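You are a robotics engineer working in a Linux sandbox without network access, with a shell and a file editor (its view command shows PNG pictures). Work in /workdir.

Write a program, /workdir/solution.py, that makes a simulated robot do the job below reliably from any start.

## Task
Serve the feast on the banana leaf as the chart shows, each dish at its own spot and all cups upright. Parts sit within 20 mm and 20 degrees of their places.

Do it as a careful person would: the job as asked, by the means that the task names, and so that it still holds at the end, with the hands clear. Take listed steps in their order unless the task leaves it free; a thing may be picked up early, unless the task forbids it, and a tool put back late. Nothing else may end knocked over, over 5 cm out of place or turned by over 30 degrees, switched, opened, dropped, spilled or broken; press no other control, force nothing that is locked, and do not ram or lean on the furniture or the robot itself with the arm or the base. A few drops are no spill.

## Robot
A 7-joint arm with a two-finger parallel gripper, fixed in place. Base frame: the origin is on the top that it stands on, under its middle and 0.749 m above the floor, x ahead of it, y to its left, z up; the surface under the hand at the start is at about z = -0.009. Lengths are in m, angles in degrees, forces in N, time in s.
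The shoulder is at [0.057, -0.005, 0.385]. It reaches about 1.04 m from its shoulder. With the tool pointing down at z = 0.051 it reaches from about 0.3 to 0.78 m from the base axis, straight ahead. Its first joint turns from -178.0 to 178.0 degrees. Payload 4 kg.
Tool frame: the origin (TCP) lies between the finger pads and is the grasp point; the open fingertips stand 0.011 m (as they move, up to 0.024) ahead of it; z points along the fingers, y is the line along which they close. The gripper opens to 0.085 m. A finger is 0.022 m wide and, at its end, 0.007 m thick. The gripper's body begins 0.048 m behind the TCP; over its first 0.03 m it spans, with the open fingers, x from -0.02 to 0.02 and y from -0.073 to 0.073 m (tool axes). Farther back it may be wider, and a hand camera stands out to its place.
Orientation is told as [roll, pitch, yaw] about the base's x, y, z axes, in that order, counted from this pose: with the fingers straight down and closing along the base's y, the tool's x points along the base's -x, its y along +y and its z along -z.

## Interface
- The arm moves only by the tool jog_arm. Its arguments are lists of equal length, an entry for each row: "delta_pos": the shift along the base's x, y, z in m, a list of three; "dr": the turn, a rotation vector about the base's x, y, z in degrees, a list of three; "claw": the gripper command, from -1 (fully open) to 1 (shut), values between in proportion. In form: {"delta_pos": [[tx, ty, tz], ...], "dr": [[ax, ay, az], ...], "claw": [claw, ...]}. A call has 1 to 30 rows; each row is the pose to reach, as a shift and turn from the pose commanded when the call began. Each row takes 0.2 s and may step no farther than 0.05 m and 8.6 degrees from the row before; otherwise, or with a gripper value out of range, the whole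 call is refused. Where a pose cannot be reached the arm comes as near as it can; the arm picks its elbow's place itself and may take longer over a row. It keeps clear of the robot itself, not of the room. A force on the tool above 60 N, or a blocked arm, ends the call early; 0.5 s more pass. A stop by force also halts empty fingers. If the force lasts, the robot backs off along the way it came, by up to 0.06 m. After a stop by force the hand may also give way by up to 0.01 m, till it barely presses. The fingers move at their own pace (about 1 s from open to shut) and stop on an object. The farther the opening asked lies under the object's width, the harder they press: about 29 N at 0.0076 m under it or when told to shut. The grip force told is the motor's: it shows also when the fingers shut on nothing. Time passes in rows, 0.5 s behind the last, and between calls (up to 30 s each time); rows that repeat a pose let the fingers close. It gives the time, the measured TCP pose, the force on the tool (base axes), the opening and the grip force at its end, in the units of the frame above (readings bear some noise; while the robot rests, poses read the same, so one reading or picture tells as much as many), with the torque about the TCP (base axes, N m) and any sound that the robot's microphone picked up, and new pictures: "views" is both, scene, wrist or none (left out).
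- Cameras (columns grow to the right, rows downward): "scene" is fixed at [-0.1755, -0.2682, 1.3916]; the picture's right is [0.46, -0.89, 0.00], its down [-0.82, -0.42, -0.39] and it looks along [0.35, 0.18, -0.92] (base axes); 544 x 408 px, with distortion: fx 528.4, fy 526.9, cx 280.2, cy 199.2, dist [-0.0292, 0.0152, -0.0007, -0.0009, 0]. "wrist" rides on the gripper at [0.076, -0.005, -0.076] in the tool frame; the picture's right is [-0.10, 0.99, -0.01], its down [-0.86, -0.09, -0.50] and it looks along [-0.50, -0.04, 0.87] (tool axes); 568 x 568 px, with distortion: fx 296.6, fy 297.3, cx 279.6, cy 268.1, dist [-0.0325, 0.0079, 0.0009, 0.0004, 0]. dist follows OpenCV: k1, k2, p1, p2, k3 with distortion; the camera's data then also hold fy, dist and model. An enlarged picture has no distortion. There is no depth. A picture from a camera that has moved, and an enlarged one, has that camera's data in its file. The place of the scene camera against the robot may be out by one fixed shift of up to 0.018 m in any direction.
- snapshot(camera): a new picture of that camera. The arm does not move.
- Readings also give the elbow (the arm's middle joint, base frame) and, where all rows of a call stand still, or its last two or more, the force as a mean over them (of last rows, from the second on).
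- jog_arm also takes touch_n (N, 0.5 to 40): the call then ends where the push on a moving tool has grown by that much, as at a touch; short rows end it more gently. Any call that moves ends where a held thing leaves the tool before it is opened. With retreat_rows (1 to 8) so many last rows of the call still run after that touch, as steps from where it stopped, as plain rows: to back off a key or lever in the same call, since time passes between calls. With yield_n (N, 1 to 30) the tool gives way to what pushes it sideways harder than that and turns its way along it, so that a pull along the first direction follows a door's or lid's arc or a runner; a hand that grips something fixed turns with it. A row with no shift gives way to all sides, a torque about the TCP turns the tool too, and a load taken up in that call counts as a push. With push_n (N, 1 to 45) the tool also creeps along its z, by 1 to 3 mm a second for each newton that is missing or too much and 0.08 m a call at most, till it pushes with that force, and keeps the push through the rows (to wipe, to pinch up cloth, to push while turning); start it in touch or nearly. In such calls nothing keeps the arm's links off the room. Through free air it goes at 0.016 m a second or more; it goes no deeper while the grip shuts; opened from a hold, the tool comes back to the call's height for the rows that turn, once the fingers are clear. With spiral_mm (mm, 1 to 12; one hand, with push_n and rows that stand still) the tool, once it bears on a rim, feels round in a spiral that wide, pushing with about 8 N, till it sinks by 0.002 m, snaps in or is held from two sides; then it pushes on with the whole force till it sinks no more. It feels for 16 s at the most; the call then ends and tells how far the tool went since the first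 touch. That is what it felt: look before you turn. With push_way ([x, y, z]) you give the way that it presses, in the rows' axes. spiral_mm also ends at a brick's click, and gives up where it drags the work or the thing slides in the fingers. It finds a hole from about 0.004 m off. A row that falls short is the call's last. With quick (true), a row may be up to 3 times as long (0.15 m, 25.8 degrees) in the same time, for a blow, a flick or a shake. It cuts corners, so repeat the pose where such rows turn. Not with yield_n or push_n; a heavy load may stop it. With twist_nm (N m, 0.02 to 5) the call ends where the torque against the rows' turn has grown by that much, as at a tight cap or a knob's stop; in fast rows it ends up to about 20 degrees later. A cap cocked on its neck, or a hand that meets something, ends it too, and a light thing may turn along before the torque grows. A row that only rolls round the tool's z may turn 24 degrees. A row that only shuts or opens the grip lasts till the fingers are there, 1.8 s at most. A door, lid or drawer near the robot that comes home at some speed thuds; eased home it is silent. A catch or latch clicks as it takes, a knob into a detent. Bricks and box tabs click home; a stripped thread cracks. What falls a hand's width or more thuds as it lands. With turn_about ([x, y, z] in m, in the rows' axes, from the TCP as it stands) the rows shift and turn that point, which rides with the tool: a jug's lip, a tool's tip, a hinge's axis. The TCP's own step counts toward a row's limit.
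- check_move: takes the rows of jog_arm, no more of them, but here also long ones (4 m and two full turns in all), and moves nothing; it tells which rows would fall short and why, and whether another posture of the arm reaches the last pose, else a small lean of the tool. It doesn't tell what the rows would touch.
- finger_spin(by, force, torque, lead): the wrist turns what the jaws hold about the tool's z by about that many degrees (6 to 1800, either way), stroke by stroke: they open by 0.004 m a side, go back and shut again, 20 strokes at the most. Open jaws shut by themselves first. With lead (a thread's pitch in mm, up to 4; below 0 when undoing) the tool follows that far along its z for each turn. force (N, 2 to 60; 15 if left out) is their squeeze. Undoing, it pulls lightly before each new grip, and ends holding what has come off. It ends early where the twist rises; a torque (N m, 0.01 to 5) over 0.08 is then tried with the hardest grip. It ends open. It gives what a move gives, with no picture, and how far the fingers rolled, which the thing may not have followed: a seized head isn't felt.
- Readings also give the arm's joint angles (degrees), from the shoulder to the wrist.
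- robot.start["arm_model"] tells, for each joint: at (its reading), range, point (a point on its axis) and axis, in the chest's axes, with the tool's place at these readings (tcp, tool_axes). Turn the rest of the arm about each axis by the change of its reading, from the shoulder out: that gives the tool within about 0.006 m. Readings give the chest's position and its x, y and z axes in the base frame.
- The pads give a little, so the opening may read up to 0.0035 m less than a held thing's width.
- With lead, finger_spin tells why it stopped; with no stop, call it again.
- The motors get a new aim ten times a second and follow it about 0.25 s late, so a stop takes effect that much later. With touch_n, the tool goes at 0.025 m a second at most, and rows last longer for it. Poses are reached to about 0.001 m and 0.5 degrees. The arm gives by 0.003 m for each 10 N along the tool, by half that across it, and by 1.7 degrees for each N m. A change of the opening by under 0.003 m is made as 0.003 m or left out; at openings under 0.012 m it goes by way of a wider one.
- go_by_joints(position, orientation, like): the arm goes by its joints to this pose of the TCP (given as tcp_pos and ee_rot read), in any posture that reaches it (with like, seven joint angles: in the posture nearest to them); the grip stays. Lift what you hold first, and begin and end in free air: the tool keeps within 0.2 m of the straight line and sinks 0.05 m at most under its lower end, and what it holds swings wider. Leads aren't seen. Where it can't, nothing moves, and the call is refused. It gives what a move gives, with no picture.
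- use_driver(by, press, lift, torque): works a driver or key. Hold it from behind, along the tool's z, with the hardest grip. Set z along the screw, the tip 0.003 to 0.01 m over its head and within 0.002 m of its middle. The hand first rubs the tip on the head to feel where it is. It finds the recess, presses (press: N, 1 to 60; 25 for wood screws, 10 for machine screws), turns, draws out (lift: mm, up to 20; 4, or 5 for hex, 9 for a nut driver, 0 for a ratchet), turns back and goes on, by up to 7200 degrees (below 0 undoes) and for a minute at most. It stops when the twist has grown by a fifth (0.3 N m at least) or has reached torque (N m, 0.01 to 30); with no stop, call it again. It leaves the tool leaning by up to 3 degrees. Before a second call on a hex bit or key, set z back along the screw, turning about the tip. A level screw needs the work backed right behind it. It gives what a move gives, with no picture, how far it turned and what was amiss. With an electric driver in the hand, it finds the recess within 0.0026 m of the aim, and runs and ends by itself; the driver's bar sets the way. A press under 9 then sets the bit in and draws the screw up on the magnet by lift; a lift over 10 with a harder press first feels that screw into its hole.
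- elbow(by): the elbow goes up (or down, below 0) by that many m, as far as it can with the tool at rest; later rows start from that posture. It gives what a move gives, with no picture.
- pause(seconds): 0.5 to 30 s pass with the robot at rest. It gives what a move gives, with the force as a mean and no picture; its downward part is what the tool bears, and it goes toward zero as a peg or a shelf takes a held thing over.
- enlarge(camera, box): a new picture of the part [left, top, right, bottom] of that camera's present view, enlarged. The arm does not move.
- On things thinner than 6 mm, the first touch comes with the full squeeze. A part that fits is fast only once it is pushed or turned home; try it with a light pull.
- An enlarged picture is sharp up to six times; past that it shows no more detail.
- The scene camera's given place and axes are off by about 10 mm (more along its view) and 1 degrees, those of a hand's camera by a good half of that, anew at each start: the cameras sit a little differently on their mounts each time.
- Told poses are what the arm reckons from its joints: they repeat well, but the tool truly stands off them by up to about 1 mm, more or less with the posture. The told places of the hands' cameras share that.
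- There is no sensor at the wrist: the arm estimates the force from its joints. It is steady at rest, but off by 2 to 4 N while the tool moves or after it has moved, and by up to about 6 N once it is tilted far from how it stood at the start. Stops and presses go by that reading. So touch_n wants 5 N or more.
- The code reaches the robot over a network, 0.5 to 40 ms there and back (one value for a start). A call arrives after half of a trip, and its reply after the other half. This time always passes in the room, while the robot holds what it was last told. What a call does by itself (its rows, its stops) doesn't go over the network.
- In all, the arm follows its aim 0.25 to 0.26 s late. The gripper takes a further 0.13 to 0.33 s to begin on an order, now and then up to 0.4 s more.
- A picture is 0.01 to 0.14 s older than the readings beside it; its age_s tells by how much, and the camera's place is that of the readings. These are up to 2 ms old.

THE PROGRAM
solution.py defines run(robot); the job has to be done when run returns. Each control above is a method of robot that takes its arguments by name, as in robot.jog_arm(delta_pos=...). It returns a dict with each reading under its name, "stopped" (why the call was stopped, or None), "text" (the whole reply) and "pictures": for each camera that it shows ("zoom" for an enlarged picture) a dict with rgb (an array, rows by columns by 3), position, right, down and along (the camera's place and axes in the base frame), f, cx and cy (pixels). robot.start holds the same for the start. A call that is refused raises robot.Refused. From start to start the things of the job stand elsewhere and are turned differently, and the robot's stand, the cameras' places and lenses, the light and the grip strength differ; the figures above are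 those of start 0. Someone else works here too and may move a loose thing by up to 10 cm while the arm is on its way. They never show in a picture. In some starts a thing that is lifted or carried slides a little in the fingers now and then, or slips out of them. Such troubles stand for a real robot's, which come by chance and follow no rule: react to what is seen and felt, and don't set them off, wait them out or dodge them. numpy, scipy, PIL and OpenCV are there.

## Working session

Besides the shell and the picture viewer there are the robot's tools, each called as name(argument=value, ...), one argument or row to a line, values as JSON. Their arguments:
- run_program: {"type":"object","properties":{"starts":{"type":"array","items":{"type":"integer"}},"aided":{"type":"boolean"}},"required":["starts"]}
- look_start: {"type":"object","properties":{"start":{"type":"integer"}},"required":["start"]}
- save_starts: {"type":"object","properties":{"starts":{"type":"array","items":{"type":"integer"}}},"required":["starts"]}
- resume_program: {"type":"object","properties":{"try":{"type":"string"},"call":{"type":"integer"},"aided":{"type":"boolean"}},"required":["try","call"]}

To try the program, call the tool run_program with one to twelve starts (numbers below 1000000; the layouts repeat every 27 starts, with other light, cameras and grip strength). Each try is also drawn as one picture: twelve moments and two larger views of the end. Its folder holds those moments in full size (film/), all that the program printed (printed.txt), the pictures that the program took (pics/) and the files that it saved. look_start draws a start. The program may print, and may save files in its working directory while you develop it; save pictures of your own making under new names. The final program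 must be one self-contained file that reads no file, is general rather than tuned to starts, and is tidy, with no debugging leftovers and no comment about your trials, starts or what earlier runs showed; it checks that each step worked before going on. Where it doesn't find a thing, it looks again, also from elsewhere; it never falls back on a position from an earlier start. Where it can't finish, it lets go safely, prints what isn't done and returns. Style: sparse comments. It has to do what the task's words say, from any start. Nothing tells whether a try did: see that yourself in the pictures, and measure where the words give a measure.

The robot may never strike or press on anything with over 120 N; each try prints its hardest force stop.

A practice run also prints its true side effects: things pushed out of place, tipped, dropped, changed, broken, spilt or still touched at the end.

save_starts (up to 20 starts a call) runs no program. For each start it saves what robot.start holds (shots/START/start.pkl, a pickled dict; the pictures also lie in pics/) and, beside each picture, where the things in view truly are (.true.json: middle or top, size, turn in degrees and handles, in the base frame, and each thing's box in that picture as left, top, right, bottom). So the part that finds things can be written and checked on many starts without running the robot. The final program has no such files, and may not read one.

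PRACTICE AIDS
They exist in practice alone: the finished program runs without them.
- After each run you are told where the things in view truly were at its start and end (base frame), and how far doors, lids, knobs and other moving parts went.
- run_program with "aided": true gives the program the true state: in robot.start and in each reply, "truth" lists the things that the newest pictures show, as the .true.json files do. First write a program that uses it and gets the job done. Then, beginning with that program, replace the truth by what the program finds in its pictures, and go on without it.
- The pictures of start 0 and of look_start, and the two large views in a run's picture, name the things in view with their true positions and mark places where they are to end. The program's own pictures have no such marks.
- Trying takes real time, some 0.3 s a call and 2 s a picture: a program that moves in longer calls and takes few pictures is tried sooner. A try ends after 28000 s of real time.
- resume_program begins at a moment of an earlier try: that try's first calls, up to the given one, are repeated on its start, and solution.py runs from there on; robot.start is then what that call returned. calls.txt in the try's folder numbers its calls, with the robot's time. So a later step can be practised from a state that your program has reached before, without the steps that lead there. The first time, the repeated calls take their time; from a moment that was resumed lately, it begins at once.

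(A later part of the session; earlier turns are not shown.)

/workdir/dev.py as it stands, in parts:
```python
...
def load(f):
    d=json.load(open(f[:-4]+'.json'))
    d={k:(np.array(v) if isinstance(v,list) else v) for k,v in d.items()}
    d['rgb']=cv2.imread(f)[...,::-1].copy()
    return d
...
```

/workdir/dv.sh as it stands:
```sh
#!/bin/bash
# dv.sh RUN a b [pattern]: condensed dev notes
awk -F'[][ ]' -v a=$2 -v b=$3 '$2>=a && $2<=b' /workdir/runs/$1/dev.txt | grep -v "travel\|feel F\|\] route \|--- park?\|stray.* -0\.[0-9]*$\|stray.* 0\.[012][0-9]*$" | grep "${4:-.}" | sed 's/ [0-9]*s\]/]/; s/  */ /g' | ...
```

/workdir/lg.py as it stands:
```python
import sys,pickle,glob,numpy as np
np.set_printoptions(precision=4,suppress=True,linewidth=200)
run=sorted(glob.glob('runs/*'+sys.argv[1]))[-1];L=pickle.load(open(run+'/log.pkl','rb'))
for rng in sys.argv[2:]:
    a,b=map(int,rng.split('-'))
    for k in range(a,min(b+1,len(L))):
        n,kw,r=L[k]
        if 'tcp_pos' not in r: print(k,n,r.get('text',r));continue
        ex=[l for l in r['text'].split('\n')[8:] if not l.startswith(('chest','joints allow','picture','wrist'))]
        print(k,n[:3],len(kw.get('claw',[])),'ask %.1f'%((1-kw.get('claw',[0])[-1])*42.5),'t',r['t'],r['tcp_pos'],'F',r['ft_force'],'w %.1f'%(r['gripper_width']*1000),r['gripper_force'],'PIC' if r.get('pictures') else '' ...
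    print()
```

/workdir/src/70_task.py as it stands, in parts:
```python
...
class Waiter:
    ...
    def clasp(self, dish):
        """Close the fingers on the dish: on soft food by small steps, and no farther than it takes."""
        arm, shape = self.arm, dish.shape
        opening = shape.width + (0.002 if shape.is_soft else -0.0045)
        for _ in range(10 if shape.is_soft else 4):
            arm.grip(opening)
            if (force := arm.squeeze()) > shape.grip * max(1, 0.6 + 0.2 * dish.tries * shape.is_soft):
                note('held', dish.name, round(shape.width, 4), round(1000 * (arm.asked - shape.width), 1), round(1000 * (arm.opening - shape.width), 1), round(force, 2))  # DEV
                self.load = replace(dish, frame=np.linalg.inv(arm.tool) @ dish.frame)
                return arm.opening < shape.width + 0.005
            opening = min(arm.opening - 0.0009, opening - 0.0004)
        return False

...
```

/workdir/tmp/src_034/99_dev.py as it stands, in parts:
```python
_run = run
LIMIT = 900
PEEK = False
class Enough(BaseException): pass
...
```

```bash
tail -n +6 /tmp/bash_jobs.1000/44c58c30ff85/stdout; tail -5 /tmp/bash_jobs.1000/44c58c30ff85/stderr
```

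```text
034_start271 18 [ 0.113 -0.163  0.018] m0.68 c0.60 | [ 0.107 -0.177  0.027] m0.45 c0.38 | [ 0.118 -0.188  0.028] m0.49 c0.36
034_start271 4 [ 0.113 -0.163  0.02 ] m0.73 c0.66 | [ 0.105 -0.175  0.024] m0.41 c0.34 | [ 0.265 -0.092  0.028] m0.38 c0.31
034_start279 18 [ 0.418 -0.553  0.022] m0.79 c0.72 | [0.111 0.157 0.018] m0.40 c0.32 | [0.12  0.166 0.027] m0.37 c0.30
034_start279 4 [ 0.418 -0.553  0.021] m0.87 c0.80 | [ 0.445 -0.558  0.022] m0.26 c0.19 | [ 0.414 -0.525  0.022] m0.23 c0.16
030_start217 18 [ 0.115 -0.164  0.019] m0.71 c0.64 | [ 0.114 -0.177  0.027] m0.48 c0.41 | [ 0.271 -0.134  0.033] m0.31 c0.22
030_start217 4 [ 0.116 -0.164  0.02 ] m0.86 c0.79 | [ 0.097 -0.152  0.021] m0.35 c0.28 | [ 0.103 -0.165  0.029] m0.36 c0.25
026_start225 18 [ 0.419 -0.553  0.024] m0.63 c0.55 | [0.357 0.283 0.046] m0.46 c0.39 | [0.454 0.12  0.053] m0.30 c0.23
026_start225 4 [ 0.419 -0.551  0.023] m0.81 c0.74 | [ 0.406 -0.551  0.033] m0.46 c0.39 | [ 0.318 -0.318  0.042] m0.34 c0.27
026_start240 19 [0.06  0.501 0.014] m0.65 c0.58 | [0.07  0.491 0.015] m0.45 c0.38 | [0.134 0.141 0.023] m0.39 c0.32
026_start240 3 [0.061 0.501 0.015] m0.77 c0.70 | [0.071 0.5   0.024] m0.42 c0.35 | [0.146 0.5   0.021] m0.38 c0.31
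034_start294 18 [0.056 0.5   0.014] m0.76 c0.69 | [0.071 0.5   0.012] m0.50 c0.43 | [0.056 0.476 0.019] m0.54 c0.19
034_start294 4 [0.058 0.501 0.014] m0.89 c0.82 | [0.048 0.511 0.018] m0.36 c0.29 | [0.13  0.498 0.023] m0.29 c0.22
219 240 pumpk T67 V5 41s e3 t67 a8 m0.85 l0.78 | e241 t59 a-90 m0.28 l0.21 | e228 t103 a-152 m0.27 l0.20
219 251 pumpk T67 V4 31s e3 t69 a6 m0.87 l0.80 | e102 t67 a-177 m0.43 l0.36 | e14 t40 a16 m0.55 l0.34
219 334 rice T102 V5 30s e1 t108 a162 m0.93 l0.91 | e14 t16 a-40 m0.76 l0.72 | e231 t56 a-174 m0.42 l0.07
219 436 pumpk T180 V4 30s e4 t171 a36 m0.83 l0.76 | e219 t2 a160 m0.74 l0.20 | e217 t13 a-82 m0.72 l0.18
222 249 curd T0 V4 32s e3 t5 a67 m0.93 l0.93 | e140 t82 a146 m0.45 l0.38 | e99 t88 a39 m0.38 l0.31
222 445 pappa T57 V5 27s e1 t54 a-102 m0.98 l0.92 | e356 t78 a178 m0.60 l-0.02 | e378 t78 a-168 m0.55 l-0.06
222 700 curd T68 V5 42s e2 t72 a45 m0.82 l0.75 | e151 t5 a86 m0.76 l0.57 | e42 t69 a-47 m0.50 l0.43
235 331 jagge T89 V5 37s e3 t90 a-2 m0.71 l0.64 | e19 t73 a-9 m0.53 l0.46 | e12 t102 a2 m0.47 l0.40
231 290 jagge T89 V5 44s e2 t91 a97 m0.65 l0.58 | e361 t88 a130 m0.39 l0.32 | e376 t70 a18 m0.32 l0.25
217 0 milk  T89 V19 83s e1 t91 a-173 m0.70 l0.63 | e24 t39 a82 m0.50 l0.37 | e321 t53 a-180 m0.50 l0.32
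217 45 milk  T89 V4 32s e1 t91 a-173 m0.86 l0.79 | e23 t73 a84 m0.43 l0.36 | e16 t104 a6 m0.40 l0.33
225 0 milk  T89 V19 78s e4 t96 a92 m0.63 l0.56 | e673 t53 a-29 m0.38 l0.32 | e15 t49 a-103 m0.36 l0.21
225 42 milk  T89 V4 35s e2 t89 a-88 m0.81 l0.74 | e17 t56 a-2 m0.46 l0.39 | e217 t56 a94 m0.39 l0.32
240 0 jagge T89 V19 77s e3 t90 a-175 m0.60 l0.53 | e14 t82 a29 m0.46 l0.39 | e67 t93 a4 m0.32 l0.25
240 41 jagge T89 V4 34s e2 t90 a-175 m0.79 l0.72 | e70 t90 a94 m0.39 l0.32 | e36 t24 a32 m0.37 l0.20
221 99 curd T84 V4 30s e1 t85 a96 m0.71 l0.64 | e40 t106 a-86 m0.45 l0.38 | e50 t128 a-119 m0.48 l0.41
221 155 curd T84 V4 29s e1 t85 a97 m0.69 l0.62 | e40 t102 a179 m0.46 l0.39 | e52 t131 a-111 m0.47 l0.40
221 547 curd T89 V4 33s e3 t89 a99 m0.80 l0.73 | e177 t93 a31 m0.40 l0.33 | e168 t22 a-148 m0.38 l-0.11
221 127 mango T88 V4 30s e2 t87 a101 m0.70 l0.63 | e50 t22 a-149 m0.40 l-0.17
225 394 lime T86 V4 29s e2 t86 a-28 m0.74 l0.67 | e83 t59 a110 m0.40 l0.33 | e44 t90 a89 m0.40 l0.33
225 531 lime T88 V4 31s e1 t88 a-26 m0.78 l0.71 | e50 t87 a82 m0.44 l0.37 | e186 t105 a-153 m0.28 l0.21
225 602 lime T88 V4 27s e2 t88 a-88 m0.80 l0.73 | e185 t99 a-165 m0.57 l0.50 | e17 t64 a85 m0.47 l0.40
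225 795 lime T180 V4 29s e2 t178 a-25 m0.99 l0.92 | e56 t36 a-153 m0.53 l0.38 | e52 t78 a-13 m0.42 l0.35
221 585 curd T180 V5 35s e3 t177 a-24 m0.88 l0.81
```

```bash
cd /workdir && for r in 272 284 281; do echo == $r; ./dv.sh 034_start$r 0 900 | grep -E "STOPPED|PICK FAILED|park|SLIPPED|BACK|face" | cut -c1-230 | head -22; done
```

```text
== 272
[120] TRAVEL STOPPED None
[122] TRAVEL STOPPED None
[124] TRAVEL STOPPED None
[126] TRAVEL STOPPED None
[128] TRAVEL STOPPED None
[130] TRAVEL STOPPED None
[258] parked at [0.1534 0.3784 0.0113] [0. 0. 1.]
[269] parked at [0.0268 0.392 0.015 ] [0. 0. 1.]
[306] face 0.0008 0.0009 [0.0093 0.0147 0.9998]
[308] face 0.0009 -0.0007 [0.0186 0.0019 0.9998]
[326] SLIPPED chunk None [0.1714 0.3863 0.0853]
[329] parked at [0.165 0.3878 0.0117] [ 0.9652 -0.2614 0. ]
[359] face 0.0006 0.0009 [0.0108 0.0121 0.9999]
[361] face 0.0009 -0.0008 [0.0181 0.0001 0.9998]
[373] parked at [0.165 0.3878 0.0117] [ 0.9652 -0.2614 0. ]
[399] face 0.0007 0.0007 [0.0112 0.0151 0.9998]
== 284
[60] SLIPPED rice None [0.1525 0.237 0.0516]
[252] PICK FAILED fritter None 0.0365 0.0 (np.float64(0.0005241247209276187), np.float64(0.002468267888414699))
[288] SLIPPED chunk None [0.4674 0.0994 0.0834]
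[348] PICK FAILED banana None 0.02 0.0 (np.float64(0.0013981188354878038), np.float64(0.0037413146953935))
[411] SLIPPED banana None [0.0606 0.3374 0.0861]
[484] PICK FAILED banana None 0.0192 0.0 (np.float64(0.00032475148378845696), np.float64(0.009028224206981001))
[585] SLIPPED banana None [0.0608 0.338 0.0833]
[667] PICK FAILED banana None 0.0197 0.1 (np.float64(0.0004437018251228347), np.float64(0.001757624457393237))
[738] face 0.0007 0.0007 [0.0156 0.0018 0.9999]
[740] face 0.0009 0.0009 [ 0.0132 -0.0042 0.9999]
[742] TRAVEL STOPPED None
[744] TRAVEL STOPPED None
[786] PICK FAILED banana None 0.0192 0.0 (np.float64(0.0004126211162071811), np.float64(0.008669925477288329))
[808] TRAVEL STOPPED None
[830] face 0.0008 0.0008 [0.0169 0.0016 0.9999]
[832] face 0.0009 0.0008 [ 0.0161 -0.0027 0.9999]
[872] PICK FAILED banana None 0.02 0.0 (np.float64(0.0008833965978518293), np.float64(0.005339692609950094))
[892] face 0.0009 0.0006 [ 0.017 -0.0036 0.9998]
[894] face 0.0008 0.0008 [0.0164 0.0023 0.9999]
== 281
[247] PICK FAILED rice None 0.0473 0.0 (np.float64(0.0004974355013742425), np.float64(0.004274638061749242))
[314] face 0.0008 0.0004 [0.0333 0.0071 0.9994]
[316] face 0.0009 0.0006 [0.0324 0.0061 0.9995]
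```

```bash
cd /workdir && ./dv.sh 034_start272 110 136 | cut -c1-170; python3 lg.py 034_start272 119-122 | cut -c1-330; ./dv.sh 034_start272 240 400 | grep -vE "found|check" | cut -c1-150; cat dv.sh
```

```text
[112] held avial 0.0475 0.0425 0.0472 55.1
[118] --- serve ginger 0 [-0.0557 0.3261 0.014 ]
[120] TRAVEL STOPPED None
[122] TRAVEL STOPPED None
[124] TRAVEL STOPPED None
[126] TRAVEL STOPPED None
[128] TRAVEL STOPPED None
[130] TRAVEL STOPPED None
119 jog 8 ask 54.5 t 319.4 [0.5012, 0.0873, 0.3804] F [1.5, -0.1, -0.7] w 54.8 0.0  elbow: [0.206, 0.0279, 0.7781]
120 go_by_joints {'refused': 'it found no way there; nothing moved'}
121 jog 2 ask 54.5 t 320.3 [0.5015, 0.0872, 0.3794] F [1.5, -0.1, -0.7] w 54.8 0.0  elbow: [0.2071, 0.0281, 0.7781]
122 go_by_joints {'refused': 'it found no way there; nothing moved'}

[240] held jaggery payasam 0.0439 0.0389 0.0432 47.1
[253] held pappadam 0.0544 0.0474 0.0504 22.1
[258] parked at [0.1534 0.3784 0.0113] [0. 0. 1.]
[258] --- make room pappadam banana
[264] held banana 0.0253 0.02 0.02 1.1
[269] parked at [0.0268 0.392 0.015 ] [0. 0. 1.]
[269] --- serve pappadam 4 [0.153 0.3789 0.0113]
[275] held pappadam 0.0544 0.0474 0.0504 22.7
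[280] --- serve banana 2 [0.0285 0.3918 0.015 ]
[287] held banana 0.0253 0.02 0.02 1.7
[306] face 0.0008 0.0009 [0.0093 0.0147 0.9998]
[308] face 0.0009 -0.0007 [0.0186 0.0019 0.9998]
[308] --- serve chunk 1 [0.2781 0.2737 0.0137]
[308] no route chunk
[314] held chunk 0.0187 0.0147 0.018 36.8
[326] SLIPPED chunk None [0.1714 0.3863 0.0853]
[329] parked at [0.165 0.3878 0.0117] [ 0.9652 -0.2614 0. ]
[329] recover chunk 0.27
[334] --- serve chunk 2 [0.1653 0.3879 0.0108]
[340] held chunk 0.0187 0.0147 0.018 38.7
[359] face 0.0006 0.0009 [0.0108 0.0121 0.9999]
[361] face 0.0009 -0.0008 [0.0181 0.0001 0.9998]
[361] --- serve chunk 3 [0.2768 0.2761 0.0137]
[361] no route chunk
[367] held chunk 0.0187 0.0147 0.018 34.1
[373] parked at [0.165 0.3878 0.0117] [ 0.9652 -0.2614 0. ]
[373] --- serve chunk 4 [0.1652 0.3877 0.0117]
[379] held chunk 0.0187 0.0147 0.018 35.1
[399] face 0.0007 0.0007 [0.0112 0.0151 0.9998]
[400] end cpu 156.692467619
#!/bin/bash
# dv.sh RUN a b [pattern]: condensed dev notes
awk -F'[][ ]' -v a=$2 -v b=$3 '$2>=a && $2<=b' /workdir/runs/$1/dev.txt | grep -v "travel\|feel F\|\] route \|--- park?\|stray.* -0\.[0-9]*$\|stray.* 0\.[012][0-9]*$" | grep "${4:-.}" | sed 's/ [0-9]*s\]/]/; s/  */ /g' | cut -c1-120
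```

```bash
cd /workdir && ./dv.sh 034_start284 205 420 | grep -vE "check" | cut -c1-150|head -30; python3 - <<'E'
import sys;sys.path.insert(0,'/workdir')
import pickle
for run,a,b in (('034_start284',303,348),('034_start281',205,247)):
    L=pickle.load(open('runs/'+run+'/log.pkl','rb'));o=[];last=None
    for k in range(a,b):
        n,kw,r=L[k]
        if 'claw' in kw:
            s='%.1f:%.1f f%.0f'%((1-kw['claw'][-1])*42.5,1000*r['gripper_width'],r['gripper_force'])
            if s!=last:o.append('%d %s'%(k,s))
            last=s
    print(run,' | '.join(o))
E
```

```text
[206] held pumpkin 0.0523 0.0473 0.0508 21.6
[208] feel True [0. 0.0003 0.0012] [-2.0, -1.3, 1.9] 25.0
[211] --- serve fritter 0 [0.5071 0.0418 0.0182]
[252] PICK FAILED fritter None 0.0365 0.0 (np.float64(0.0005241247209276187), np.float64(0.002468267888414699))
[254] recover fritter 0.27
[258] found fritter [0.5246 0.1098 0.0174] 0.83 0.1 [0. 0.01 1. ]
[258] --- serve fritter 1 [0.5246 0.1098 0.0182]
[265] held fritter 0.0412 0.0393 0.0397 0.4
[271] --- serve chunk 0 [0.5756 0.0714 0.013 ]
[277] held chunk 0.0205 0.0165 0.02 24.8
[278] CARRY STOP stopped in row 12: the held thing left the tool; the commanded pose is now the measured one 0.0159 0.0
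[288] SLIPPED chunk None [0.4674 0.0994 0.0834]
[291] recover chunk 0.27
[295] found chunk [0.5007 0.0905 0.0124] 0.98 0.26 [-0. 0. 1.]
[295] --- serve chunk 1 [0.5007 0.0905 0.013 ]
[301] held chunk 0.0205 0.0165 0.02 26.9
[307] --- serve banana 0 [0.4702 0.1482 0.0175]
[348] PICK FAILED banana None 0.02 0.0 (np.float64(0.0013981188354878038), np.float64(0.0037413146953935))
[350] recover banana 0.27
[354] recover banana 0.4
[360] stray banana [0.4681 0.151 0.0158] [-0.09 -0.08 0.99] 0.63
[368] found banana [0.4664 0.1493 0.0162] 0.63 0.08 [-0.03 -0.11 0.99]
[368] --- serve banana 1 [0.4664 0.1493 0.0162]
[399] held banana 0.0278 0.0195 0.02 0.7
[411] SLIPPED banana None [0.0606 0.3374 0.0861]
[414] recover banana 0.27
[419] recover banana 0.4
034_start284 303 16.5:20.0 f27 | 305 27.5:28.1 f0 | 306 27.5:27.5 f0 | 307 27.5:28.1 f0 | 308 39.8:40.0 f0 | 309 39.8:39.7 f0 | 310 39.8:40.0 f0 | 313 22.5:22.7 f0 | 320 26.1:25.9 f0 | 321 21.5:21.9 f0 | 328 25.1:24.8 f0 | 329 20.5:20.8 f0 | 336 24.1:24.0 f0 | 337 19.5:20.0 f0
034_start281 205 34.4:34.3 f0 | 208 69.1:69.4 f0 | 212 50.6:50.3 f0 | 219 54.2:54.4 f0 | 220 49.6:49.3 f0 | 227 53.2:53.0 f0 | 228 48.6:48.3 f0 | 235 52.2:52.4 f0 | 236 47.6:47.3 f0
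```

```bash
cd /workdir && ./dv.sh 034_start281 205 256 | grep -E "serve|found"; sed -i 's/(0.002 if shape.is_soft else -0.0045)/(0.002 if shape.is_soft else -0.004)/' src/70_task.py && sed -i 's/^PEEK = False/PEEK = True/; s/^LIMIT = 900/LIMIT = 1400/' src/99_dev.py && ./build.sh && cp -r src tmp/src_038
```

```text
[207] --- serve rice 0 [0.3227 0.6214 0.0196]
[253] found rice [0.3797 0.6953 0.0191] 0.89 0.17 [-0. 0. 1.]
[253] --- serve rice 1 [0.3797 0.6953 0.0196]
2042 solution.py
```

run_program(
  starts=[271,272,276,278,284,299,304,306,310,311,321,322],
  aided=true,
)

```text
start 271: the program ran to its end; ended at 1016 s after 464 calls; force stops 0; side effects: none; picture: runs/038_start271/film.png
truly, at the start (base frame, m): thoran cup middle [0.257, -0.3, 0.023], turned 129.0 degrees; curd relish cup middle [0.415, 0.243, 0.025], turned -131.0 degrees; beetroot relish cup middle [0.565, -0.195, 0.023], turned -19.0 degrees; avial cup middle [0.302, 0.307, 0.023], turned -33.0 degrees; fried bean cup middle [0.497, 0.426, 0.023], turned -77.0 degrees; pumpkin curry cup middle [0.465, -0.345, 0.023], turned 126.0 degrees; ginger pickle cup middle [0.256, 0.418, 0.02], turned 33.0 degrees; mango pickle cup middle [0.323, -0.147, 0.022], turned -59.0 degrees; lime pickle cup middle [0.365, -0.331, 0.02], turned 141.0 degrees; jaggery payasam tumbler middle [0.341, 0.39, 0.036], turned 65.0 degrees; red rice mound middle [0.206, 0.302, 0.026], turned -76.0 degrees; red rice mound middle [0.383, 0.136, 0.028], turned -15.0 degrees; small pappadam middle [0.248, -0.217, 0.018], turned -140.0 degrees; rice fritter middle [0.334, 0.235, 0.024], turned -35.0 degrees; jaggery banana chunk middle [0.452, 0.518, 0.006], turned 38.0 degrees; jaggery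 banana chunk middle [0.162, -0.286, 0.006], turned 127.0 degrees
truly, at the end (base frame, m): thoran cup middle [0.456, -0.057, 0.025], turned -165.0 degrees; curd relish cup middle [0.449, 0.069, 0.025], turned -154.0 degrees; beetroot relish cup middle [0.453, 0.007, 0.025], turned -175.0 degrees; avial cup middle [0.457, -0.121, 0.025], turned -108.0 degrees; fried bean cup middle [0.388, -0.057, 0.025], turned -138.0 degrees; pumpkin curry cup middle [0.39, -0.122, 0.025], turned 150.0 degrees; ginger pickle cup middle [0.428, 0.184, 0.022], turned -11.0 degrees; mango pickle cup middle [0.449, 0.131, 0.022], turned -7.0 degrees; lime pickle cup middle [0.394, 0.129, 0.022], turned -156.0 degrees; jaggery payasam tumbler middle [0.285, -0.126, 0.037], turned -17.0 degrees; milk payasam tumbler middle [0.284, -0.061, 0.037], turned -53.0 degrees; red rice mound middle [0.305, 0.079, 0.028], turned -127.0 degrees; red rice mound middle [0.306, 0.012, 0.028], turned -29.0 degrees; small pappadam middle [0.285, 0.147, 0.02], turned -54.0 degrees; rice fritter middle [0.381, 0.038, 0.024], turned -72.0 degrees; jaggery banana chunk middle [0.388, 0.222, 0.019], turned 2.0 degrees
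The feast is served.

start 272: the program ran to its end; ended at 966 s after 446 calls; force stops 0; side effects: none; picture: runs/038_start272/film.png
truly, at the start (base frame, m): thoran cup middle [0.521, -0.171, 0.017], turned 115.0 degrees; curd relish cup middle [0.303, 0.339, 0.019], turned -13.0 degrees; beetroot relish cup middle [0.522, 0.1, 0.019], turned -87.0 degrees; avial cup middle [0.054, 0.313, 0.017], turned -25.0 degrees; pumpkin curry cup middle [0.7, 0.038, 0.017], turned 59.0 degrees; ginger pickle cup middle [-0.056, 0.324, 0.015], turned 18.0 degrees; mango pickle cup middle [0.585, -0.072, 0.015], turned 110.0 degrees; lime pickle cup middle [-0.005, 0.36, 0.015], turned 61.0 degrees; jaggery payasam tumbler middle [0.182, 0.406, 0.03], turned 5.0 degrees; milk payasam tumbler middle [0.423, 0.065, 0.031], turned 156.0 degrees; red rice mound middle [0.169, 0.472, 0.021], turned 43.0 degrees; red rice mound middle [0.326, 0.209, 0.023], turned -132.0 degrees; small pappadam middle [0.141, 0.343, 0.012], turned -18.0 degrees; rice fritter middle [0.433, -0.033, 0.017], turned -165.0 degrees; jaggery banana chunk middle [0.112, 0.429, 0.012], turned -171.0 degrees; jaggery banana chunk middle [0.56, -0.244, 0.001], turned 53.0 degrees
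truly, at the end (base frame, m): thoran cup middle [0.477, 0.139, 0.019], turned 158.0 degrees; curd relish cup middle [0.4, 0.237, 0.019], turned -32.0 degrees; beetroot relish cup middle [0.438, 0.188, 0.019], turned -43.0 degrees; avial cup middle [0.516, 0.09, 0.019], turned -98.0 degrees; fried bean cup middle [0.429, 0.1, 0.019], turned -159.0 degrees; pumpkin curry cup middle [0.466, 0.051, 0.019], turned 73.0 degrees; ginger pickle cup middle [0.314, 0.311, 0.016], turned -43.0 degrees; mango pickle cup middle [0.363, 0.281, 0.016], turned 155.0 degrees; lime pickle cup middle [0.321, 0.248, 0.016], turned 0.0 degrees; jaggery payasam tumbler middle [0.386, -0.014, 0.031], turned -69.0 degrees; milk payasam tumbler middle [0.347, 0.034, 0.031], turned 151.0 degrees; red rice mound middle [0.279, 0.157, 0.022], turned 17.0 degrees; red rice mound middle [0.321, 0.104, 0.022], turned -145.0 degrees; small pappadam middle [0.225, 0.196, 0.014], turned -96.0 degrees; rice fritter middle [0.362, 0.169, 0.018], turned -125.0 degrees; jaggery banana chunk middle [0.26, 0.314, 0.014], turned 128.0 degrees
The feast is served.

start 276: the program ran to its end; ended at 856 s after 425 calls; force stops 0; side effects: none; picture: runs/038_start276/film.png
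truly, at the start (base frame, m): thoran cup middle [0.425, 0.088, 0.02], turned 123.0 degrees; curd relish cup middle [0.614, 0.121, 0.019], turned -109.0 degrees; beetroot relish cup middle [0.254, -0.461, 0.019], turned -124.0 degrees; avial cup middle [0.57, 0.016, 0.019], turned -138.0 degrees; fried bean cup middle [0.072, -0.338, 0.019], turned 62.0 degrees; pumpkin curry cup middle [0.048, -0.175, 0.019], turned 118.0 degrees; ginger pickle cup middle [0.509, 0.114, 0.016], turned -69.0 degrees; mango pickle cup middle [0.155, -0.222, 0.018], turned -119.0 degrees; lime pickle cup middle [0.472, 0.263, 0.016], turned 123.0 degrees; jaggery payasam tumbler middle [0.619, 0.184, 0.031], turned -146.0 degrees; milk payasam tumbler middle [0.276, -0.306, 0.033], turned 57.0 degrees; red rice mound middle [0.344, -0.041, 0.024], turned -45.0 degrees; red rice mound middle [0.425, -0.076, 0.024], turned -22.0 degrees; small pappadam middle [0.076, -0.466, 0.013], turned -129.0 degrees; rice fritter middle [0.173, -0.395, 0.018], turned 110.0 degrees; jaggery banana chunk middle [0.681, 0.121, 0.013], turned 81.0 degrees
truly, at the end (base frame, m): thoran cup middle [0.333, -0.249, 0.021], turned 71.0 degrees; curd relish cup middle [0.417, -0.148, 0.021], turned -145.0 degrees; beetroot relish cup middle [0.375, -0.2, 0.021], turned -90.0 degrees; avial cup middle [0.293, -0.3, 0.021], turned 164.0 degrees; fried bean cup middle [0.282, -0.205, 0.021], turned 104.0 degrees; pumpkin curry cup middle [0.239, -0.256, 0.021], turned 61.0 degrees; ginger pickle cup middle [0.476, -0.044, 0.018], turned -93.0 degrees; mango pickle cup middle [0.456, -0.101, 0.018], turned -71.0 degrees; lime pickle cup middle [0.411, -0.064, 0.018], turned 81.0 degrees; jaggery payasam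 tumbler middle [0.159, -0.189, 0.033], turned 139.0 degrees; milk payasam tumbler middle [0.2, -0.139, 0.033], turned 128.0 degrees; red rice mound middle [0.309, -0.042, 0.024], turned -48.0 degrees; red rice mound middle [0.265, -0.097, 0.024], turned -34.0 degrees; small pappadam middle [0.34, 0.022, 0.015], turned -39.0 degrees; rice fritter middle [0.34, -0.126, 0.02], turned -141.0 degrees; jaggery banana chunk middle [0.469, 0.013, 0.015], turned 48.0 degrees
The feast is served.

start 278: the program ran to its end; ended at 918 s after 446 calls; force stops 0; side effects: none; picture: runs/038_start278/film.png
truly, at the start (base frame, m): thoran cup middle [0.275, 0.494, 0.022], turned -46.0 degrees; curd relish cup middle [0.263, -0.13, 0.02], turned 94.0 degrees; beetroot relish cup middle [0.198, -0.064, 0.02], turned -112.0 degrees; avial cup middle [0.53, -0.035, 0.02], turned 20.0 degrees; fried bean cup middle [0.327, 0.554, 0.02], turned 154.0 degrees; pumpkin curry cup middle [0.402, 0.657, 0.02], turned 40.0 degrees; ginger pickle cup middle [0.232, 0.692, 0.017], turned 80.0 degrees; mango pickle cup middle [0.485, -0.084, 0.017], turned -98.0 degrees; lime pickle cup middle [0.187, 0.644, 0.017], turned 140.0 degrees; jaggery payasam tumbler middle [0.448, 0.608, 0.033], turned 144.0 degrees; milk payasam tumbler middle [0.29, 0.116, 0.035], turned -87.0 degrees; red rice mound middle [0.334, 0.315, 0.026], turned -176.0 degrees; red rice mound middle [0.327, 0.411, 0.026], turned -1.0 degrees; small pappadam middle [0.155, 0.131, 0.014], turned 78.0 degrees; rice fritter middle [0.327, -0.031, 0.019], turned 18.0 degrees; jaggery banana chunk middle [0.117, 0.696, 0.014], turned 88.0 degrees
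truly, at the end (base frame, m): thoran cup middle [0.434, 0.183, 0.022], turned -71.0 degrees; curd relish cup middle [0.42, 0.321, 0.022], turned -44.0 degrees; beetroot relish cup middle [0.426, 0.253, 0.022], turned 30.0 degrees; avial cup middle [0.44, 0.115, 0.022], turned 43.0 degrees; fried bean cup middle [0.362, 0.177, 0.022], turned 114.0 degrees; pumpkin curry cup middle [0.37, 0.108, 0.022], turned 45.0 degrees; ginger pickle cup middle [0.388, 0.441, 0.019], turned 26.0 degrees; mango pickle cup middle [0.414, 0.384, 0.019], turned -57.0 degrees; lime pickle cup middle [0.355, 0.379, 0.019], turned 117.0 degrees; jaggery payasam tumbler middle [0.256, 0.097, 0.035], turned 61.0 degrees; milk payasam tumbler middle [0.25, 0.166, 0.035], turned -73.0 degrees; red rice mound middle [0.269, 0.246, 0.026], turned -168.0 degrees; red rice mound middle [0.26, 0.317, 0.026], turned 0.0 degrees; small pappadam middle [0.234, 0.392, 0.016], turned 171.0 degrees; rice fritter middle [0.348, 0.28, 0.021], turned 82.0 degrees; jaggery banana chunk middle [0.34, 0.478, 0.016], turned 96.0 degrees
The feast is served.

start 284: the program ran to its end; ended at 985 s after 477 calls; force stops 0; side effects: none; picture: runs/038_start284/film.png
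truly, at the start (base frame, m): thoran cup middle [0.022, 0.52, 0.019], turned -5.0 degrees; curd relish cup middle [0.423, -0.046, 0.019], turned 11.0 degrees; beetroot relish cup middle [0.004, 0.406, 0.019], turned -15.0 degrees; avial cup middle [0.224, 0.009, 0.019], turned 82.0 degrees; fried bean cup middle [-0.013, 0.587, 0.019], turned 59.0 degrees; pumpkin curry cup middle [0.549, 0.151, 0.019], turned -25.0 degrees; ginger pickle cup middle [-0.085, 0.464, 0.015], turned 110.0 degrees; mango pickle cup middle [-0.204, 0.392, 0.015], turned -3.0 degrees; lime pickle cup middle [0.366, 0.0, 0.015], turned -25.0 degrees; jaggery payasam tumbler middle [0.094, 0.569, 0.032], turned -2.0 degrees; milk payasam tumbler middle [0.464, -0.111, 0.032], turned 13.0 degrees; red rice mound middle [-0.077, 0.366, 0.022], turned 126.0 degrees; red rice mound middle [0.202, 0.341, 0.024], turned -120.0 degrees; small pappadam middle [0.334, 0.181, 0.015], turned 1.0 degrees; rice fritter middle [0.507, 0.042, 0.017], turned 139.0 degrees; jaggery banana chunk middle [-0.154, 0.34, 0.012], turned -119.0 degrees
truly, at the end (base frame, m): thoran cup middle [0.359, 0.236, 0.021], turned 15.0 degrees; curd relish cup middle [0.263, 0.332, 0.021], turned 69.0 degrees; beetroot relish cup middle [0.31, 0.285, 0.021], turned -57.0 degrees; avial cup middle [0.408, 0.19, 0.021], turned -7.0 degrees; fried bean cup middle [0.31, 0.186, 0.021], turned 1.0 degrees; pumpkin curry cup middle [0.358, 0.137, 0.021], turned 35.0 degrees; ginger pickle cup middle [0.158, 0.404, 0.017], turned 44.0 degrees; mango pickle cup middle [0.214, 0.377, 0.017], turned -53.0 degrees; lime pickle cup middle [0.173, 0.333, 0.017], turned 53.0 degrees; milk payasam tumbler middle [0.232, 0.105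, 0.034], turned 58.0 degrees; red rice mound middle [0.141, 0.229, 0.024], turned 93.0 degrees; red rice mound middle [0.194, 0.178, 0.024], turned -119.0 degrees; small pappadam middle [0.075, 0.266, 0.015], turned 52.0 degrees; rice fritter middle [0.232, 0.253, 0.02], turned -171.0 degrees; jaggery banana chunk middle [0.098, 0.402, 0.014], turned -134.0 degrees; jaggery banana chunk middle [0.124, 0.359, 0.014], turned 46.0 degrees
The feast is served.

start 299: the program ran to its end; ended at 1128 s after 543 calls; force stops 0; side effects: none; picture: runs/038_start299/film.png
truly, at the start (base frame, m): thoran cup middle [0.521, -0.171, 0.017], turned 115.0 degrees; curd relish cup middle [0.303, 0.339, 0.019], turned -13.0 degrees; beetroot relish cup middle [0.522, 0.1, 0.019], turned -87.0 degrees; avial cup middle [0.054, 0.313, 0.017], turned -25.0 degrees; fried bean cup middle [0.36, -0.154, 0.017], turned 161.0 degrees; pumpkin curry cup middle [0.7, 0.038, 0.017], turned 59.0 degrees; ginger pickle cup middle [-0.056, 0.324, 0.015], turned 18.0 degrees; mango pickle cup middle [0.585, -0.072, 0.015], turned 110.0 degrees; lime pickle cup middle [-0.005, 0.36, 0.015], turned 61.0 degrees; jaggery payasam tumbler middle [0.182, 0.406, 0.03], turned 5.0 degrees; milk payasam tumbler middle [0.423, 0.065, 0.031], turned 156.0 degrees; red rice mound middle [0.169, 0.472, 0.021], turned 43.0 degrees; small pappadam middle [0.141, 0.343, 0.012], turned -18.0 degrees; rice fritter middle [0.433, -0.033, 0.017], turned -165.0 degrees; jaggery banana chunk middle [0.112, 0.429, 0.012], turned -171.0 degrees; jaggery banana chunk middle [0.56, -0.244, 0.001], turned 49.0 degrees
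truly, at the end (base frame, m): thoran cup middle [0.476, 0.139, 0.019], turned 157.0 degrees; curd relish cup middle [0.398, 0.235, 0.019], turned -9.0 degrees; beetroot relish cup middle [0.439, 0.187, 0.019], turned -71.0 degrees; avial cup middle [0.515, 0.089, 0.019], turned -110.0 degrees; fried bean cup middle [0.427, 0.098, 0.019], turned -160.0 degrees; pumpkin curry cup middle [0.467, 0.049, 0.019], turned 66.0 degrees; ginger pickle cup middle [0.31, 0.312, 0.016], turned -47.0 degrees; mango pickle cup middle [0.364, 0.281, 0.016], turned 158.0 degrees; lime pickle cup middle [0.321, 0.245, 0.016], turned 7.0 degrees; jaggery payasam tumbler middle [0.387, -0.013, 0.031], turned -65.0 degrees; milk payasam tumbler middle [0.348, 0.035, 0.031], turned 159.0 degrees; red rice mound middle [0.323, 0.104, 0.023], turned -81.0 degrees; red rice mound middle [0.281, 0.155, 0.023], turned -138.0 degrees; small pappadam middle [0.226, 0.197, 0.014], turned -49.0 degrees; rice fritter middle [0.365, 0.169, 0.018], turned -126.0 degrees; jaggery banana chunk middle [0.263, 0.316, 0.014], turned 39.0 degrees
The feast is served.

start 304: the program ran to its end; ended at 892 s after 429 calls; force stops 0; side effects: none; picture: runs/038_start304/film.png
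truly, at the start (base frame, m): thoran cup middle [0.179, -0.213, 0.02], turned -36.0 degrees; curd relish cup middle [0.712, 0.078, 0.02], turned 48.0 degrees; beetroot relish cup middle [0.232, -0.06, 0.022], turned 59.0 degrees; avial cup middle [0.169, -0.122, 0.02], turned 55.0 degrees; fried bean cup middle [0.642, 0.145, 0.02], turned 38.0 degrees; pumpkin curry cup middle [0.781, 0.135, 0.02], turned 63.0 degrees; ginger pickle cup middle [0.642, 0.336, 0.017], turned -44.0 degrees; mango pickle cup middle [0.31, -0.099, 0.019], turned -154.0 degrees; lime pickle cup middle [0.728, 0.262, 0.017], turned -156.0 degrees; jaggery payasam tumbler middle [0.858, 0.163, 0.034], turned -165.0 degrees; milk payasam tumbler middle [0.293, -0.418, 0.034], turned 51.0 degrees; red rice mound middle [0.655, 0.0, 0.026], turned -163.0 degrees; red rice mound middle [0.71, 0.182, 0.023], turned 134.0 degrees; small pappadam middle [0.351, -0.268, 0.016], turned 19.0 degrees; rice fritter middle [0.228, -0.282, 0.019], turned 20.0 degrees; jaggery banana chunk middle [0.59, 0.12, 0.015], turned 145.0 degrees
truly, at the end (base frame, m): thoran cup middle [0.438, -0.2, 0.022], turned -123.0 degrees; curd relish cup middle [0.548, -0.112, 0.022], turned 55.0 degrees; beetroot relish cup middle [0.493, -0.155, 0.022], turned -152.0 degrees; avial cup middle [0.384, -0.246, 0.022], turned -84.0 degrees; fried bean cup middle [0.391, -0.143, 0.022], turned 2.0 degrees; pumpkin curry cup middle [0.336, -0.188, 0.022], turned -33.0 degrees; ginger pickle cup middle [0.635, -0.014, 0.019], turned -81.0 degrees; mango pickle cup middle [0.6, -0.07, 0.019], turned -135.0 degrees; lime pickle cup middle [0.561, -0.021, 0.019], turned -166.0 degrees; jaggery payasam tumbler middle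 [0.264, -0.097, 0.036], turned -153.0 degrees; milk payasam tumbler middle [0.319, -0.053, 0.036], turned 103.0 degrees; red rice mound middle [0.457, 0.024, 0.026], turned -166.0 degrees; red rice mound middle [0.399, -0.024, 0.026], turned 118.0 degrees; small pappadam middle [0.504, 0.087, 0.016], turned 66.0 degrees; rice fritter middle [0.471, -0.071, 0.021], turned 71.0 degrees; jaggery banana chunk middle [0.638, 0.047, 0.015], turned -141.0 degrees
The feast is served.

start 306: the program ran to its end; ended at 994 s after 448 calls; force stops 0; side effects: none; picture: runs/038_start306/film.png
truly, at the start (base frame, m): thoran cup middle [0.347, 0.29, 0.025], turned -148.0 degrees; curd relish cup middle [0.214, 0.187, 0.025], turned 72.0 degrees; beetroot relish cup middle [0.566, -0.332, 0.025], turned -94.0 degrees; avial cup middle [0.294, 0.202, 0.025], turned -25.0 degrees; fried bean cup middle [0.255, -0.23, 0.027], turned -25.0 degrees; pumpkin curry cup middle [0.408, 0.2, 0.025], turned -147.0 degrees; ginger pickle cup middle [0.309, -0.312, 0.022], turned 121.0 degrees; mango pickle cup middle [0.456, -0.357, 0.022], turned -117.0 degrees; lime pickle cup middle [0.134, 0.338, 0.022], turned -53.0 degrees; jaggery payasam tumbler middle [0.307, 0.129, 0.041], turned 66.0 degrees; milk payasam tumbler middle [0.418, -0.549, 0.022], turned -179.0 degrees; red rice mound middle [0.34, -0.445, 0.029], turned 81.0 degrees; red rice mound middle [0.274, 0.267, 0.029], turned -122.0 degrees; small pappadam middle [0.22, -0.516, 0.012], turned -7.0 degrees; rice fritter middle [0.404, 0.069, 0.026], turned -31.0 degrees; jaggery banana chunk middle [0.202, 0.298, 0.019], turned 162.0 degrees
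truly, at the end (base frame, m): thoran cup middle [0.447, -0.157, 0.027], turned 8.0 degrees; curd relish cup middle [0.434, -0.019, 0.027], turned 128.0 degrees; beetroot relish cup middle [0.441, -0.089, 0.027], turned -94.0 degrees; avial cup middle [0.452, -0.225, 0.027], turned -20.0 degrees; fried bean cup middle [0.376, -0.163, 0.027], turned -8.0 degrees; pumpkin curry cup middle [0.381, -0.231, 0.027], turned 154.0 degrees; ginger pickle cup middle [0.404, 0.101, 0.024], turned -131.0 degrees; mango pickle cup middle [0.43, 0.043, 0.024], turned -70.0 degrees; lime pickle cup middle [0.371, 0.039, 0.024], turned -123.0 degrees; jaggery payasam tumbler middle [0.27, -0.239, 0.041], turned -6.0 degrees; milk payasam tumbler middle [0.262, -0.173, 0.041], turned 137.0 degrees; red rice mound middle [0.283, -0.092, 0.031], turned 119.0 degrees; red rice mound middle [0.276, -0.02, 0.031], turned -179.0 degrees; small pappadam middle [0.251, 0.052, 0.021], turned -16.0 degrees; rice fritter middle [0.363, -0.061, 0.026], turned -53.0 degrees; jaggery banana chunk middle [0.357, 0.138, 0.021], turned 95.0 degrees
The feast is served.

start 310: the program ran to its end; ended at 934 s after 473 calls; force stops 0; side effects: none; picture: runs/038_start310/film.png
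truly, at the start (base frame, m): thoran cup middle [0.285, 0.352, 0.018], turned 27.0 degrees; curd relish cup middle [0.216, 0.194, 0.018], turned -137.0 degrees; beetroot relish cup middle [0.274, 0.128, 0.018], turned 172.0 degrees; avial cup middle [0.772, -0.059, 0.018], turned 63.0 degrees; fried bean cup middle [0.587, -0.36, 0.006], turned -31.0 degrees; pumpkin curry cup middle [0.328, 0.216, 0.018], turned -165.0 degrees; ginger pickle cup middle [0.806, -0.184, 0.015], turned -16.0 degrees; mango pickle cup middle [0.157, 0.094, 0.015], turned -140.0 degrees; lime pickle cup middle [0.635, -0.208, 0.015], turned 7.0 degrees; jaggery payasam tumbler middle [0.239, 0.255, 0.031], turned -169.0 degrees; milk payasam tumbler middle [0.856, -0.098, 0.031], turned -3.0 degrees; red rice mound middle [0.388, 0.074, 0.023], turned -3.0 degrees; red rice mound middle [0.736, -0.229, 0.021], turned -28.0 degrees; small pappadam middle [0.887, -0.238, 0.001], turned -24.0 degrees; rice fritter middle [0.416, 0.2, 0.018], turned -119.0 degrees; jaggery banana chunk middle [0.31, 0.298, 0.011], turned -12.0 degrees
truly, at the end (base frame, m): thoran cup middle [0.641, 0.004, 0.02], turned -29.0 degrees; curd relish cup middle [0.537, 0.091, 0.02], turned -11.0 degrees; beetroot relish cup middle [0.589, 0.046, 0.02], turned 28.0 degrees; avial cup middle [0.692, -0.041, 0.02], turned 6.0 degrees; fried bean cup middle [0.594, -0.049, 0.02], turned -73.0 degrees; pumpkin curry cup middle [0.647, -0.094, 0.02], turned 142.0 degrees; ginger pickle cup middle [0.435, 0.152, 0.017], turned 1.0 degrees; mango pickle cup middle [0.491, 0.131, 0.017], turned 28.0 degrees; lime pickle cup middle [0.453, 0.086, 0.017], turned 30.0 degrees; jaggery payasam tumbler middle [0.577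, -0.175, 0.033], turned 120.0 degrees; milk payasam tumbler middle [0.526, -0.133, 0.033], turned -7.0 degrees; red rice mound middle [0.428, -0.017, 0.023], turned -11.0 degrees; red rice mound middle [0.482, -0.063, 0.023], turned -25.0 degrees; small pappadam middle [0.362, 0.015, 0.014], turned -63.0 degrees; rice fritter middle [0.515, 0.014, 0.019], turned -131.0 degrees; jaggery banana chunk middle [0.377, 0.148, 0.013], turned -41.0 degrees
The feast is served.

start 311: the program ran to its end; ended at 901 s after 428 calls; force stops 0; side effects: none; picture: runs/038_start311/film.png
truly, at the start (base frame, m): thoran cup middle [0.022, 0.52, 0.019], turned -5.0 degrees; curd relish cup middle [0.423, -0.046, 0.019], turned 11.0 degrees; beetroot relish cup middle [0.004, 0.406, 0.019], turned -15.0 degrees; avial cup middle [0.224, 0.009, 0.019], turned 82.0 degrees; fried bean cup middle [-0.013, 0.587, 0.019], turned 59.0 degrees; pumpkin curry cup middle [0.549, 0.151, 0.019], turned -25.0 degrees; ginger pickle cup middle [-0.085, 0.464, 0.015], turned 110.0 degrees; mango pickle cup middle [-0.204, 0.392, 0.015], turned -3.0 degrees; lime pickle cup middle [0.366, 0.0, 0.015], turned -25.0 degrees; jaggery payasam tumbler middle [0.094, 0.569, 0.032], turned -2.0 degrees; milk payasam tumbler middle [0.464, -0.111, 0.032], turned 13.0 degrees; red rice mound middle [-0.077, 0.366, 0.022], turned 126.0 degrees; red rice mound middle [0.202, 0.341, 0.024], turned -120.0 degrees; small pappadam middle [0.334, 0.181, 0.015], turned 1.0 degrees; rice fritter middle [0.507, 0.042, 0.017], turned 139.0 degrees; jaggery banana chunk middle [-0.154, 0.34, 0.012], turned -119.0 degrees
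truly, at the end (base frame, m): thoran cup middle [0.358, 0.237, 0.021], turned -82.0 degrees; curd relish cup middle [0.261, 0.331, 0.021], turned 92.0 degrees; beetroot relish cup middle [0.309, 0.283, 0.021], turned -92.0 degrees; avial cup middle [0.408, 0.188, 0.021], turned -137.0 degrees; fried bean cup middle [0.309, 0.185, 0.021], turned -6.0 degrees; pumpkin curry cup middle [0.358, 0.138, 0.021], turned -26.0 degrees; ginger pickle cup middle [0.16, 0.401, 0.017], turned 85.0 degrees; mango pickle cup middle [0.215, 0.375, 0.017], turned -55.0 degrees; lime pickle cup middle [0.173, 0.332, 0.017], turned 47.0 degrees; jaggery payasam tumbler middle [0.278, 0.058, 0.034], turned -77.0 degrees; milk payasam tumbler middle [0.231, 0.104, 0.034], turned 75.0 degrees; red rice mound middle [0.142, 0.228, 0.024], turned 134.0 degrees; red rice mound middle [0.193, 0.178, 0.024], turned -171.0 degrees; small pappadam middle [0.075, 0.265, 0.015], turned 59.0 degrees; rice fritter middle [0.232, 0.255, 0.02], turned -175.0 degrees; jaggery banana chunk middle [0.1, 0.4, 0.014], turned -134.0 degrees
The feast is served.

start 321: the program ran to its end; ended at 992 s after 447 calls; force stops 0; side effects: none; picture: runs/038_start321/film.png
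truly, at the start (base frame, m): thoran cup middle [0.446, 0.41, 0.017], turned 151.0 degrees; curd relish cup middle [0.266, -0.231, 0.017], turned 147.0 degrees; beetroot relish cup middle [0.437, 0.514, 0.017], turned -172.0 degrees; avial cup middle [0.302, 0.361, 0.017], turned -35.0 degrees; fried bean cup middle [0.52, -0.125, 0.017], turned 32.0 degrees; pumpkin curry cup middle [0.208, -0.144, 0.017], turned 19.0 degrees; ginger pickle cup middle [0.183, 0.44, 0.014], turned 35.0 degrees; mango pickle cup middle [0.312, -0.095, 0.016], turned -41.0 degrees; lime pickle cup middle [0.459, -0.203, 0.014], turned -134.0 degrees; jaggery payasam tumbler middle [0.051, 0.5, 0.013], turned 95.0 degrees; milk payasam tumbler middle [0.442, -0.317, 0.03], turned 139.0 degrees; red rice mound middle [0.355, 0.164, 0.022], turned -26.0 degrees; red rice mound middle [0.412, 0.583, 0.015], turned 82.0 degrees; small pappadam middle [0.377, -0.351, 0.004], turned -117.0 degrees; rice fritter middle [0.368, 0.48, 0.016], turned 118.0 degrees; jaggery banana chunk middle [0.34, 0.306, 0.013], turned -174.0 degrees
truly, at the end (base frame, m): thoran cup middle [0.46, 0.016, 0.019], turned 116.0 degrees; curd relish cup middle [0.446, 0.143, 0.019], turned -145.0 degrees; beetroot relish cup middle [0.453, 0.079, 0.019], turned 163.0 degrees; avial cup middle [0.467, -0.049, 0.019], turned -99.0 degrees; fried bean cup middle [0.394, 0.009, 0.019], turned 65.0 degrees; pumpkin curry cup middle [0.401, -0.055, 0.019], turned 41.0 degrees; ginger pickle cup middle [0.414, 0.254, 0.016], turned -11.0 degrees; mango pickle cup middle [0.44, 0.203, 0.016], turned 5.0 degrees; lime pickle cup middle [0.384, 0.197, 0.016], turned -77.0 degrees; jaggery payasam tumbler middle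 [0.298, -0.067, 0.032], turned 17.0 degrees; milk payasam tumbler middle [0.29, -0.004, 0.032], turned 180.0 degrees; red rice mound middle [0.299, 0.139, 0.022], turned -20.0 degrees; red rice mound middle [0.306, 0.071, 0.022], turned 100.0 degrees; small pappadam middle [0.274, 0.206, 0.014], turned -61.0 degrees; rice fritter middle [0.379, 0.104, 0.018], turned 75.0 degrees; jaggery banana chunk middle [0.369, 0.287, 0.013], turned -174.0 degrees
The feast is served.

start 322: the program ran to its end; ended at 1050 s after 488 calls; force stops 0; side effects: none; picture: runs/038_start322/film.png
truly, at the start (base frame, m): thoran cup middle [0.202, -0.361, 0.023], turned 132.0 degrees; curd relish cup middle [0.276, 0.214, 0.023], turned 142.0 degrees; beetroot relish cup middle [0.447, 0.336, 0.023], turned -57.0 degrees; avial cup middle [0.498, -0.275, 0.023], turned -107.0 degrees; fried bean cup middle [0.167, 0.232, 0.023], turned -87.0 degrees; pumpkin curry cup middle [0.387, 0.235, 0.023], turned -107.0 degrees; ginger pickle cup middle [0.305, -0.357, 0.02], turned -93.0 degrees; mango pickle cup middle [0.362, 0.3, 0.02], turned 10.0 degrees; lime pickle cup middle [0.487, -0.418, 0.02], turned 75.0 degrees; jaggery payasam tumbler middle [0.39, 0.102, 0.038], turned -64.0 degrees; milk payasam tumbler middle [0.446, -0.456, 0.036], turned 105.0 degrees; red rice mound middle [0.242, 0.323, 0.026], turned 57.0 degrees; red rice mound middle [0.324, -0.454, 0.026], turned 91.0 degrees; small pappadam middle [0.298, -0.122, 0.019], turned 72.0 degrees; rice fritter middle [0.169, 0.326, 0.022], turned -102.0 degrees; jaggery banana chunk middle [0.076, 0.282, 0.006], turned 11.0 degrees
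truly, at the end (base frame, m): thoran cup middle [0.443, -0.129, 0.025], turned -169.0 degrees; curd relish cup middle [0.429, 0.005, 0.025], turned 105.0 degrees; beetroot relish cup middle [0.436, -0.06, 0.025], turned -102.0 degrees; avial cup middle [0.449, -0.196, 0.025], turned -95.0 degrees; fried bean cup middle [0.372, -0.136, 0.025], turned -139.0 degrees; pumpkin curry cup middle [0.381, -0.203, 0.025], turned 177.0 degrees; ginger pickle cup middle [0.397, 0.123, 0.022], turned -18.0 degrees; mango pickle cup middle [0.423, 0.069, 0.022], turned -24.0 degrees; lime pickle cup middle [0.364, 0.062, 0.022], turned 64.0 degrees; jaggery payasam tumbler middle [0.272, -0.214, 0.038], turned -123.0 degrees; milk payasam tumbler middle [0.264, -0.147, 0.038], turned 126.0 degrees; red rice mound middle [0.274, 0.002, 0.028], turned -4.0 degrees; red rice mound middle [0.281, -0.068, 0.028], turned 126.0 degrees; small pappadam middle [0.247, 0.072, 0.019], turned 127.0 degrees; rice fritter middle [0.358, -0.034, 0.024], turned -179.0 degrees; jaggery banana chunk middle [0.349, 0.159, 0.019], turned -85.0 degrees
The feast is served.
```

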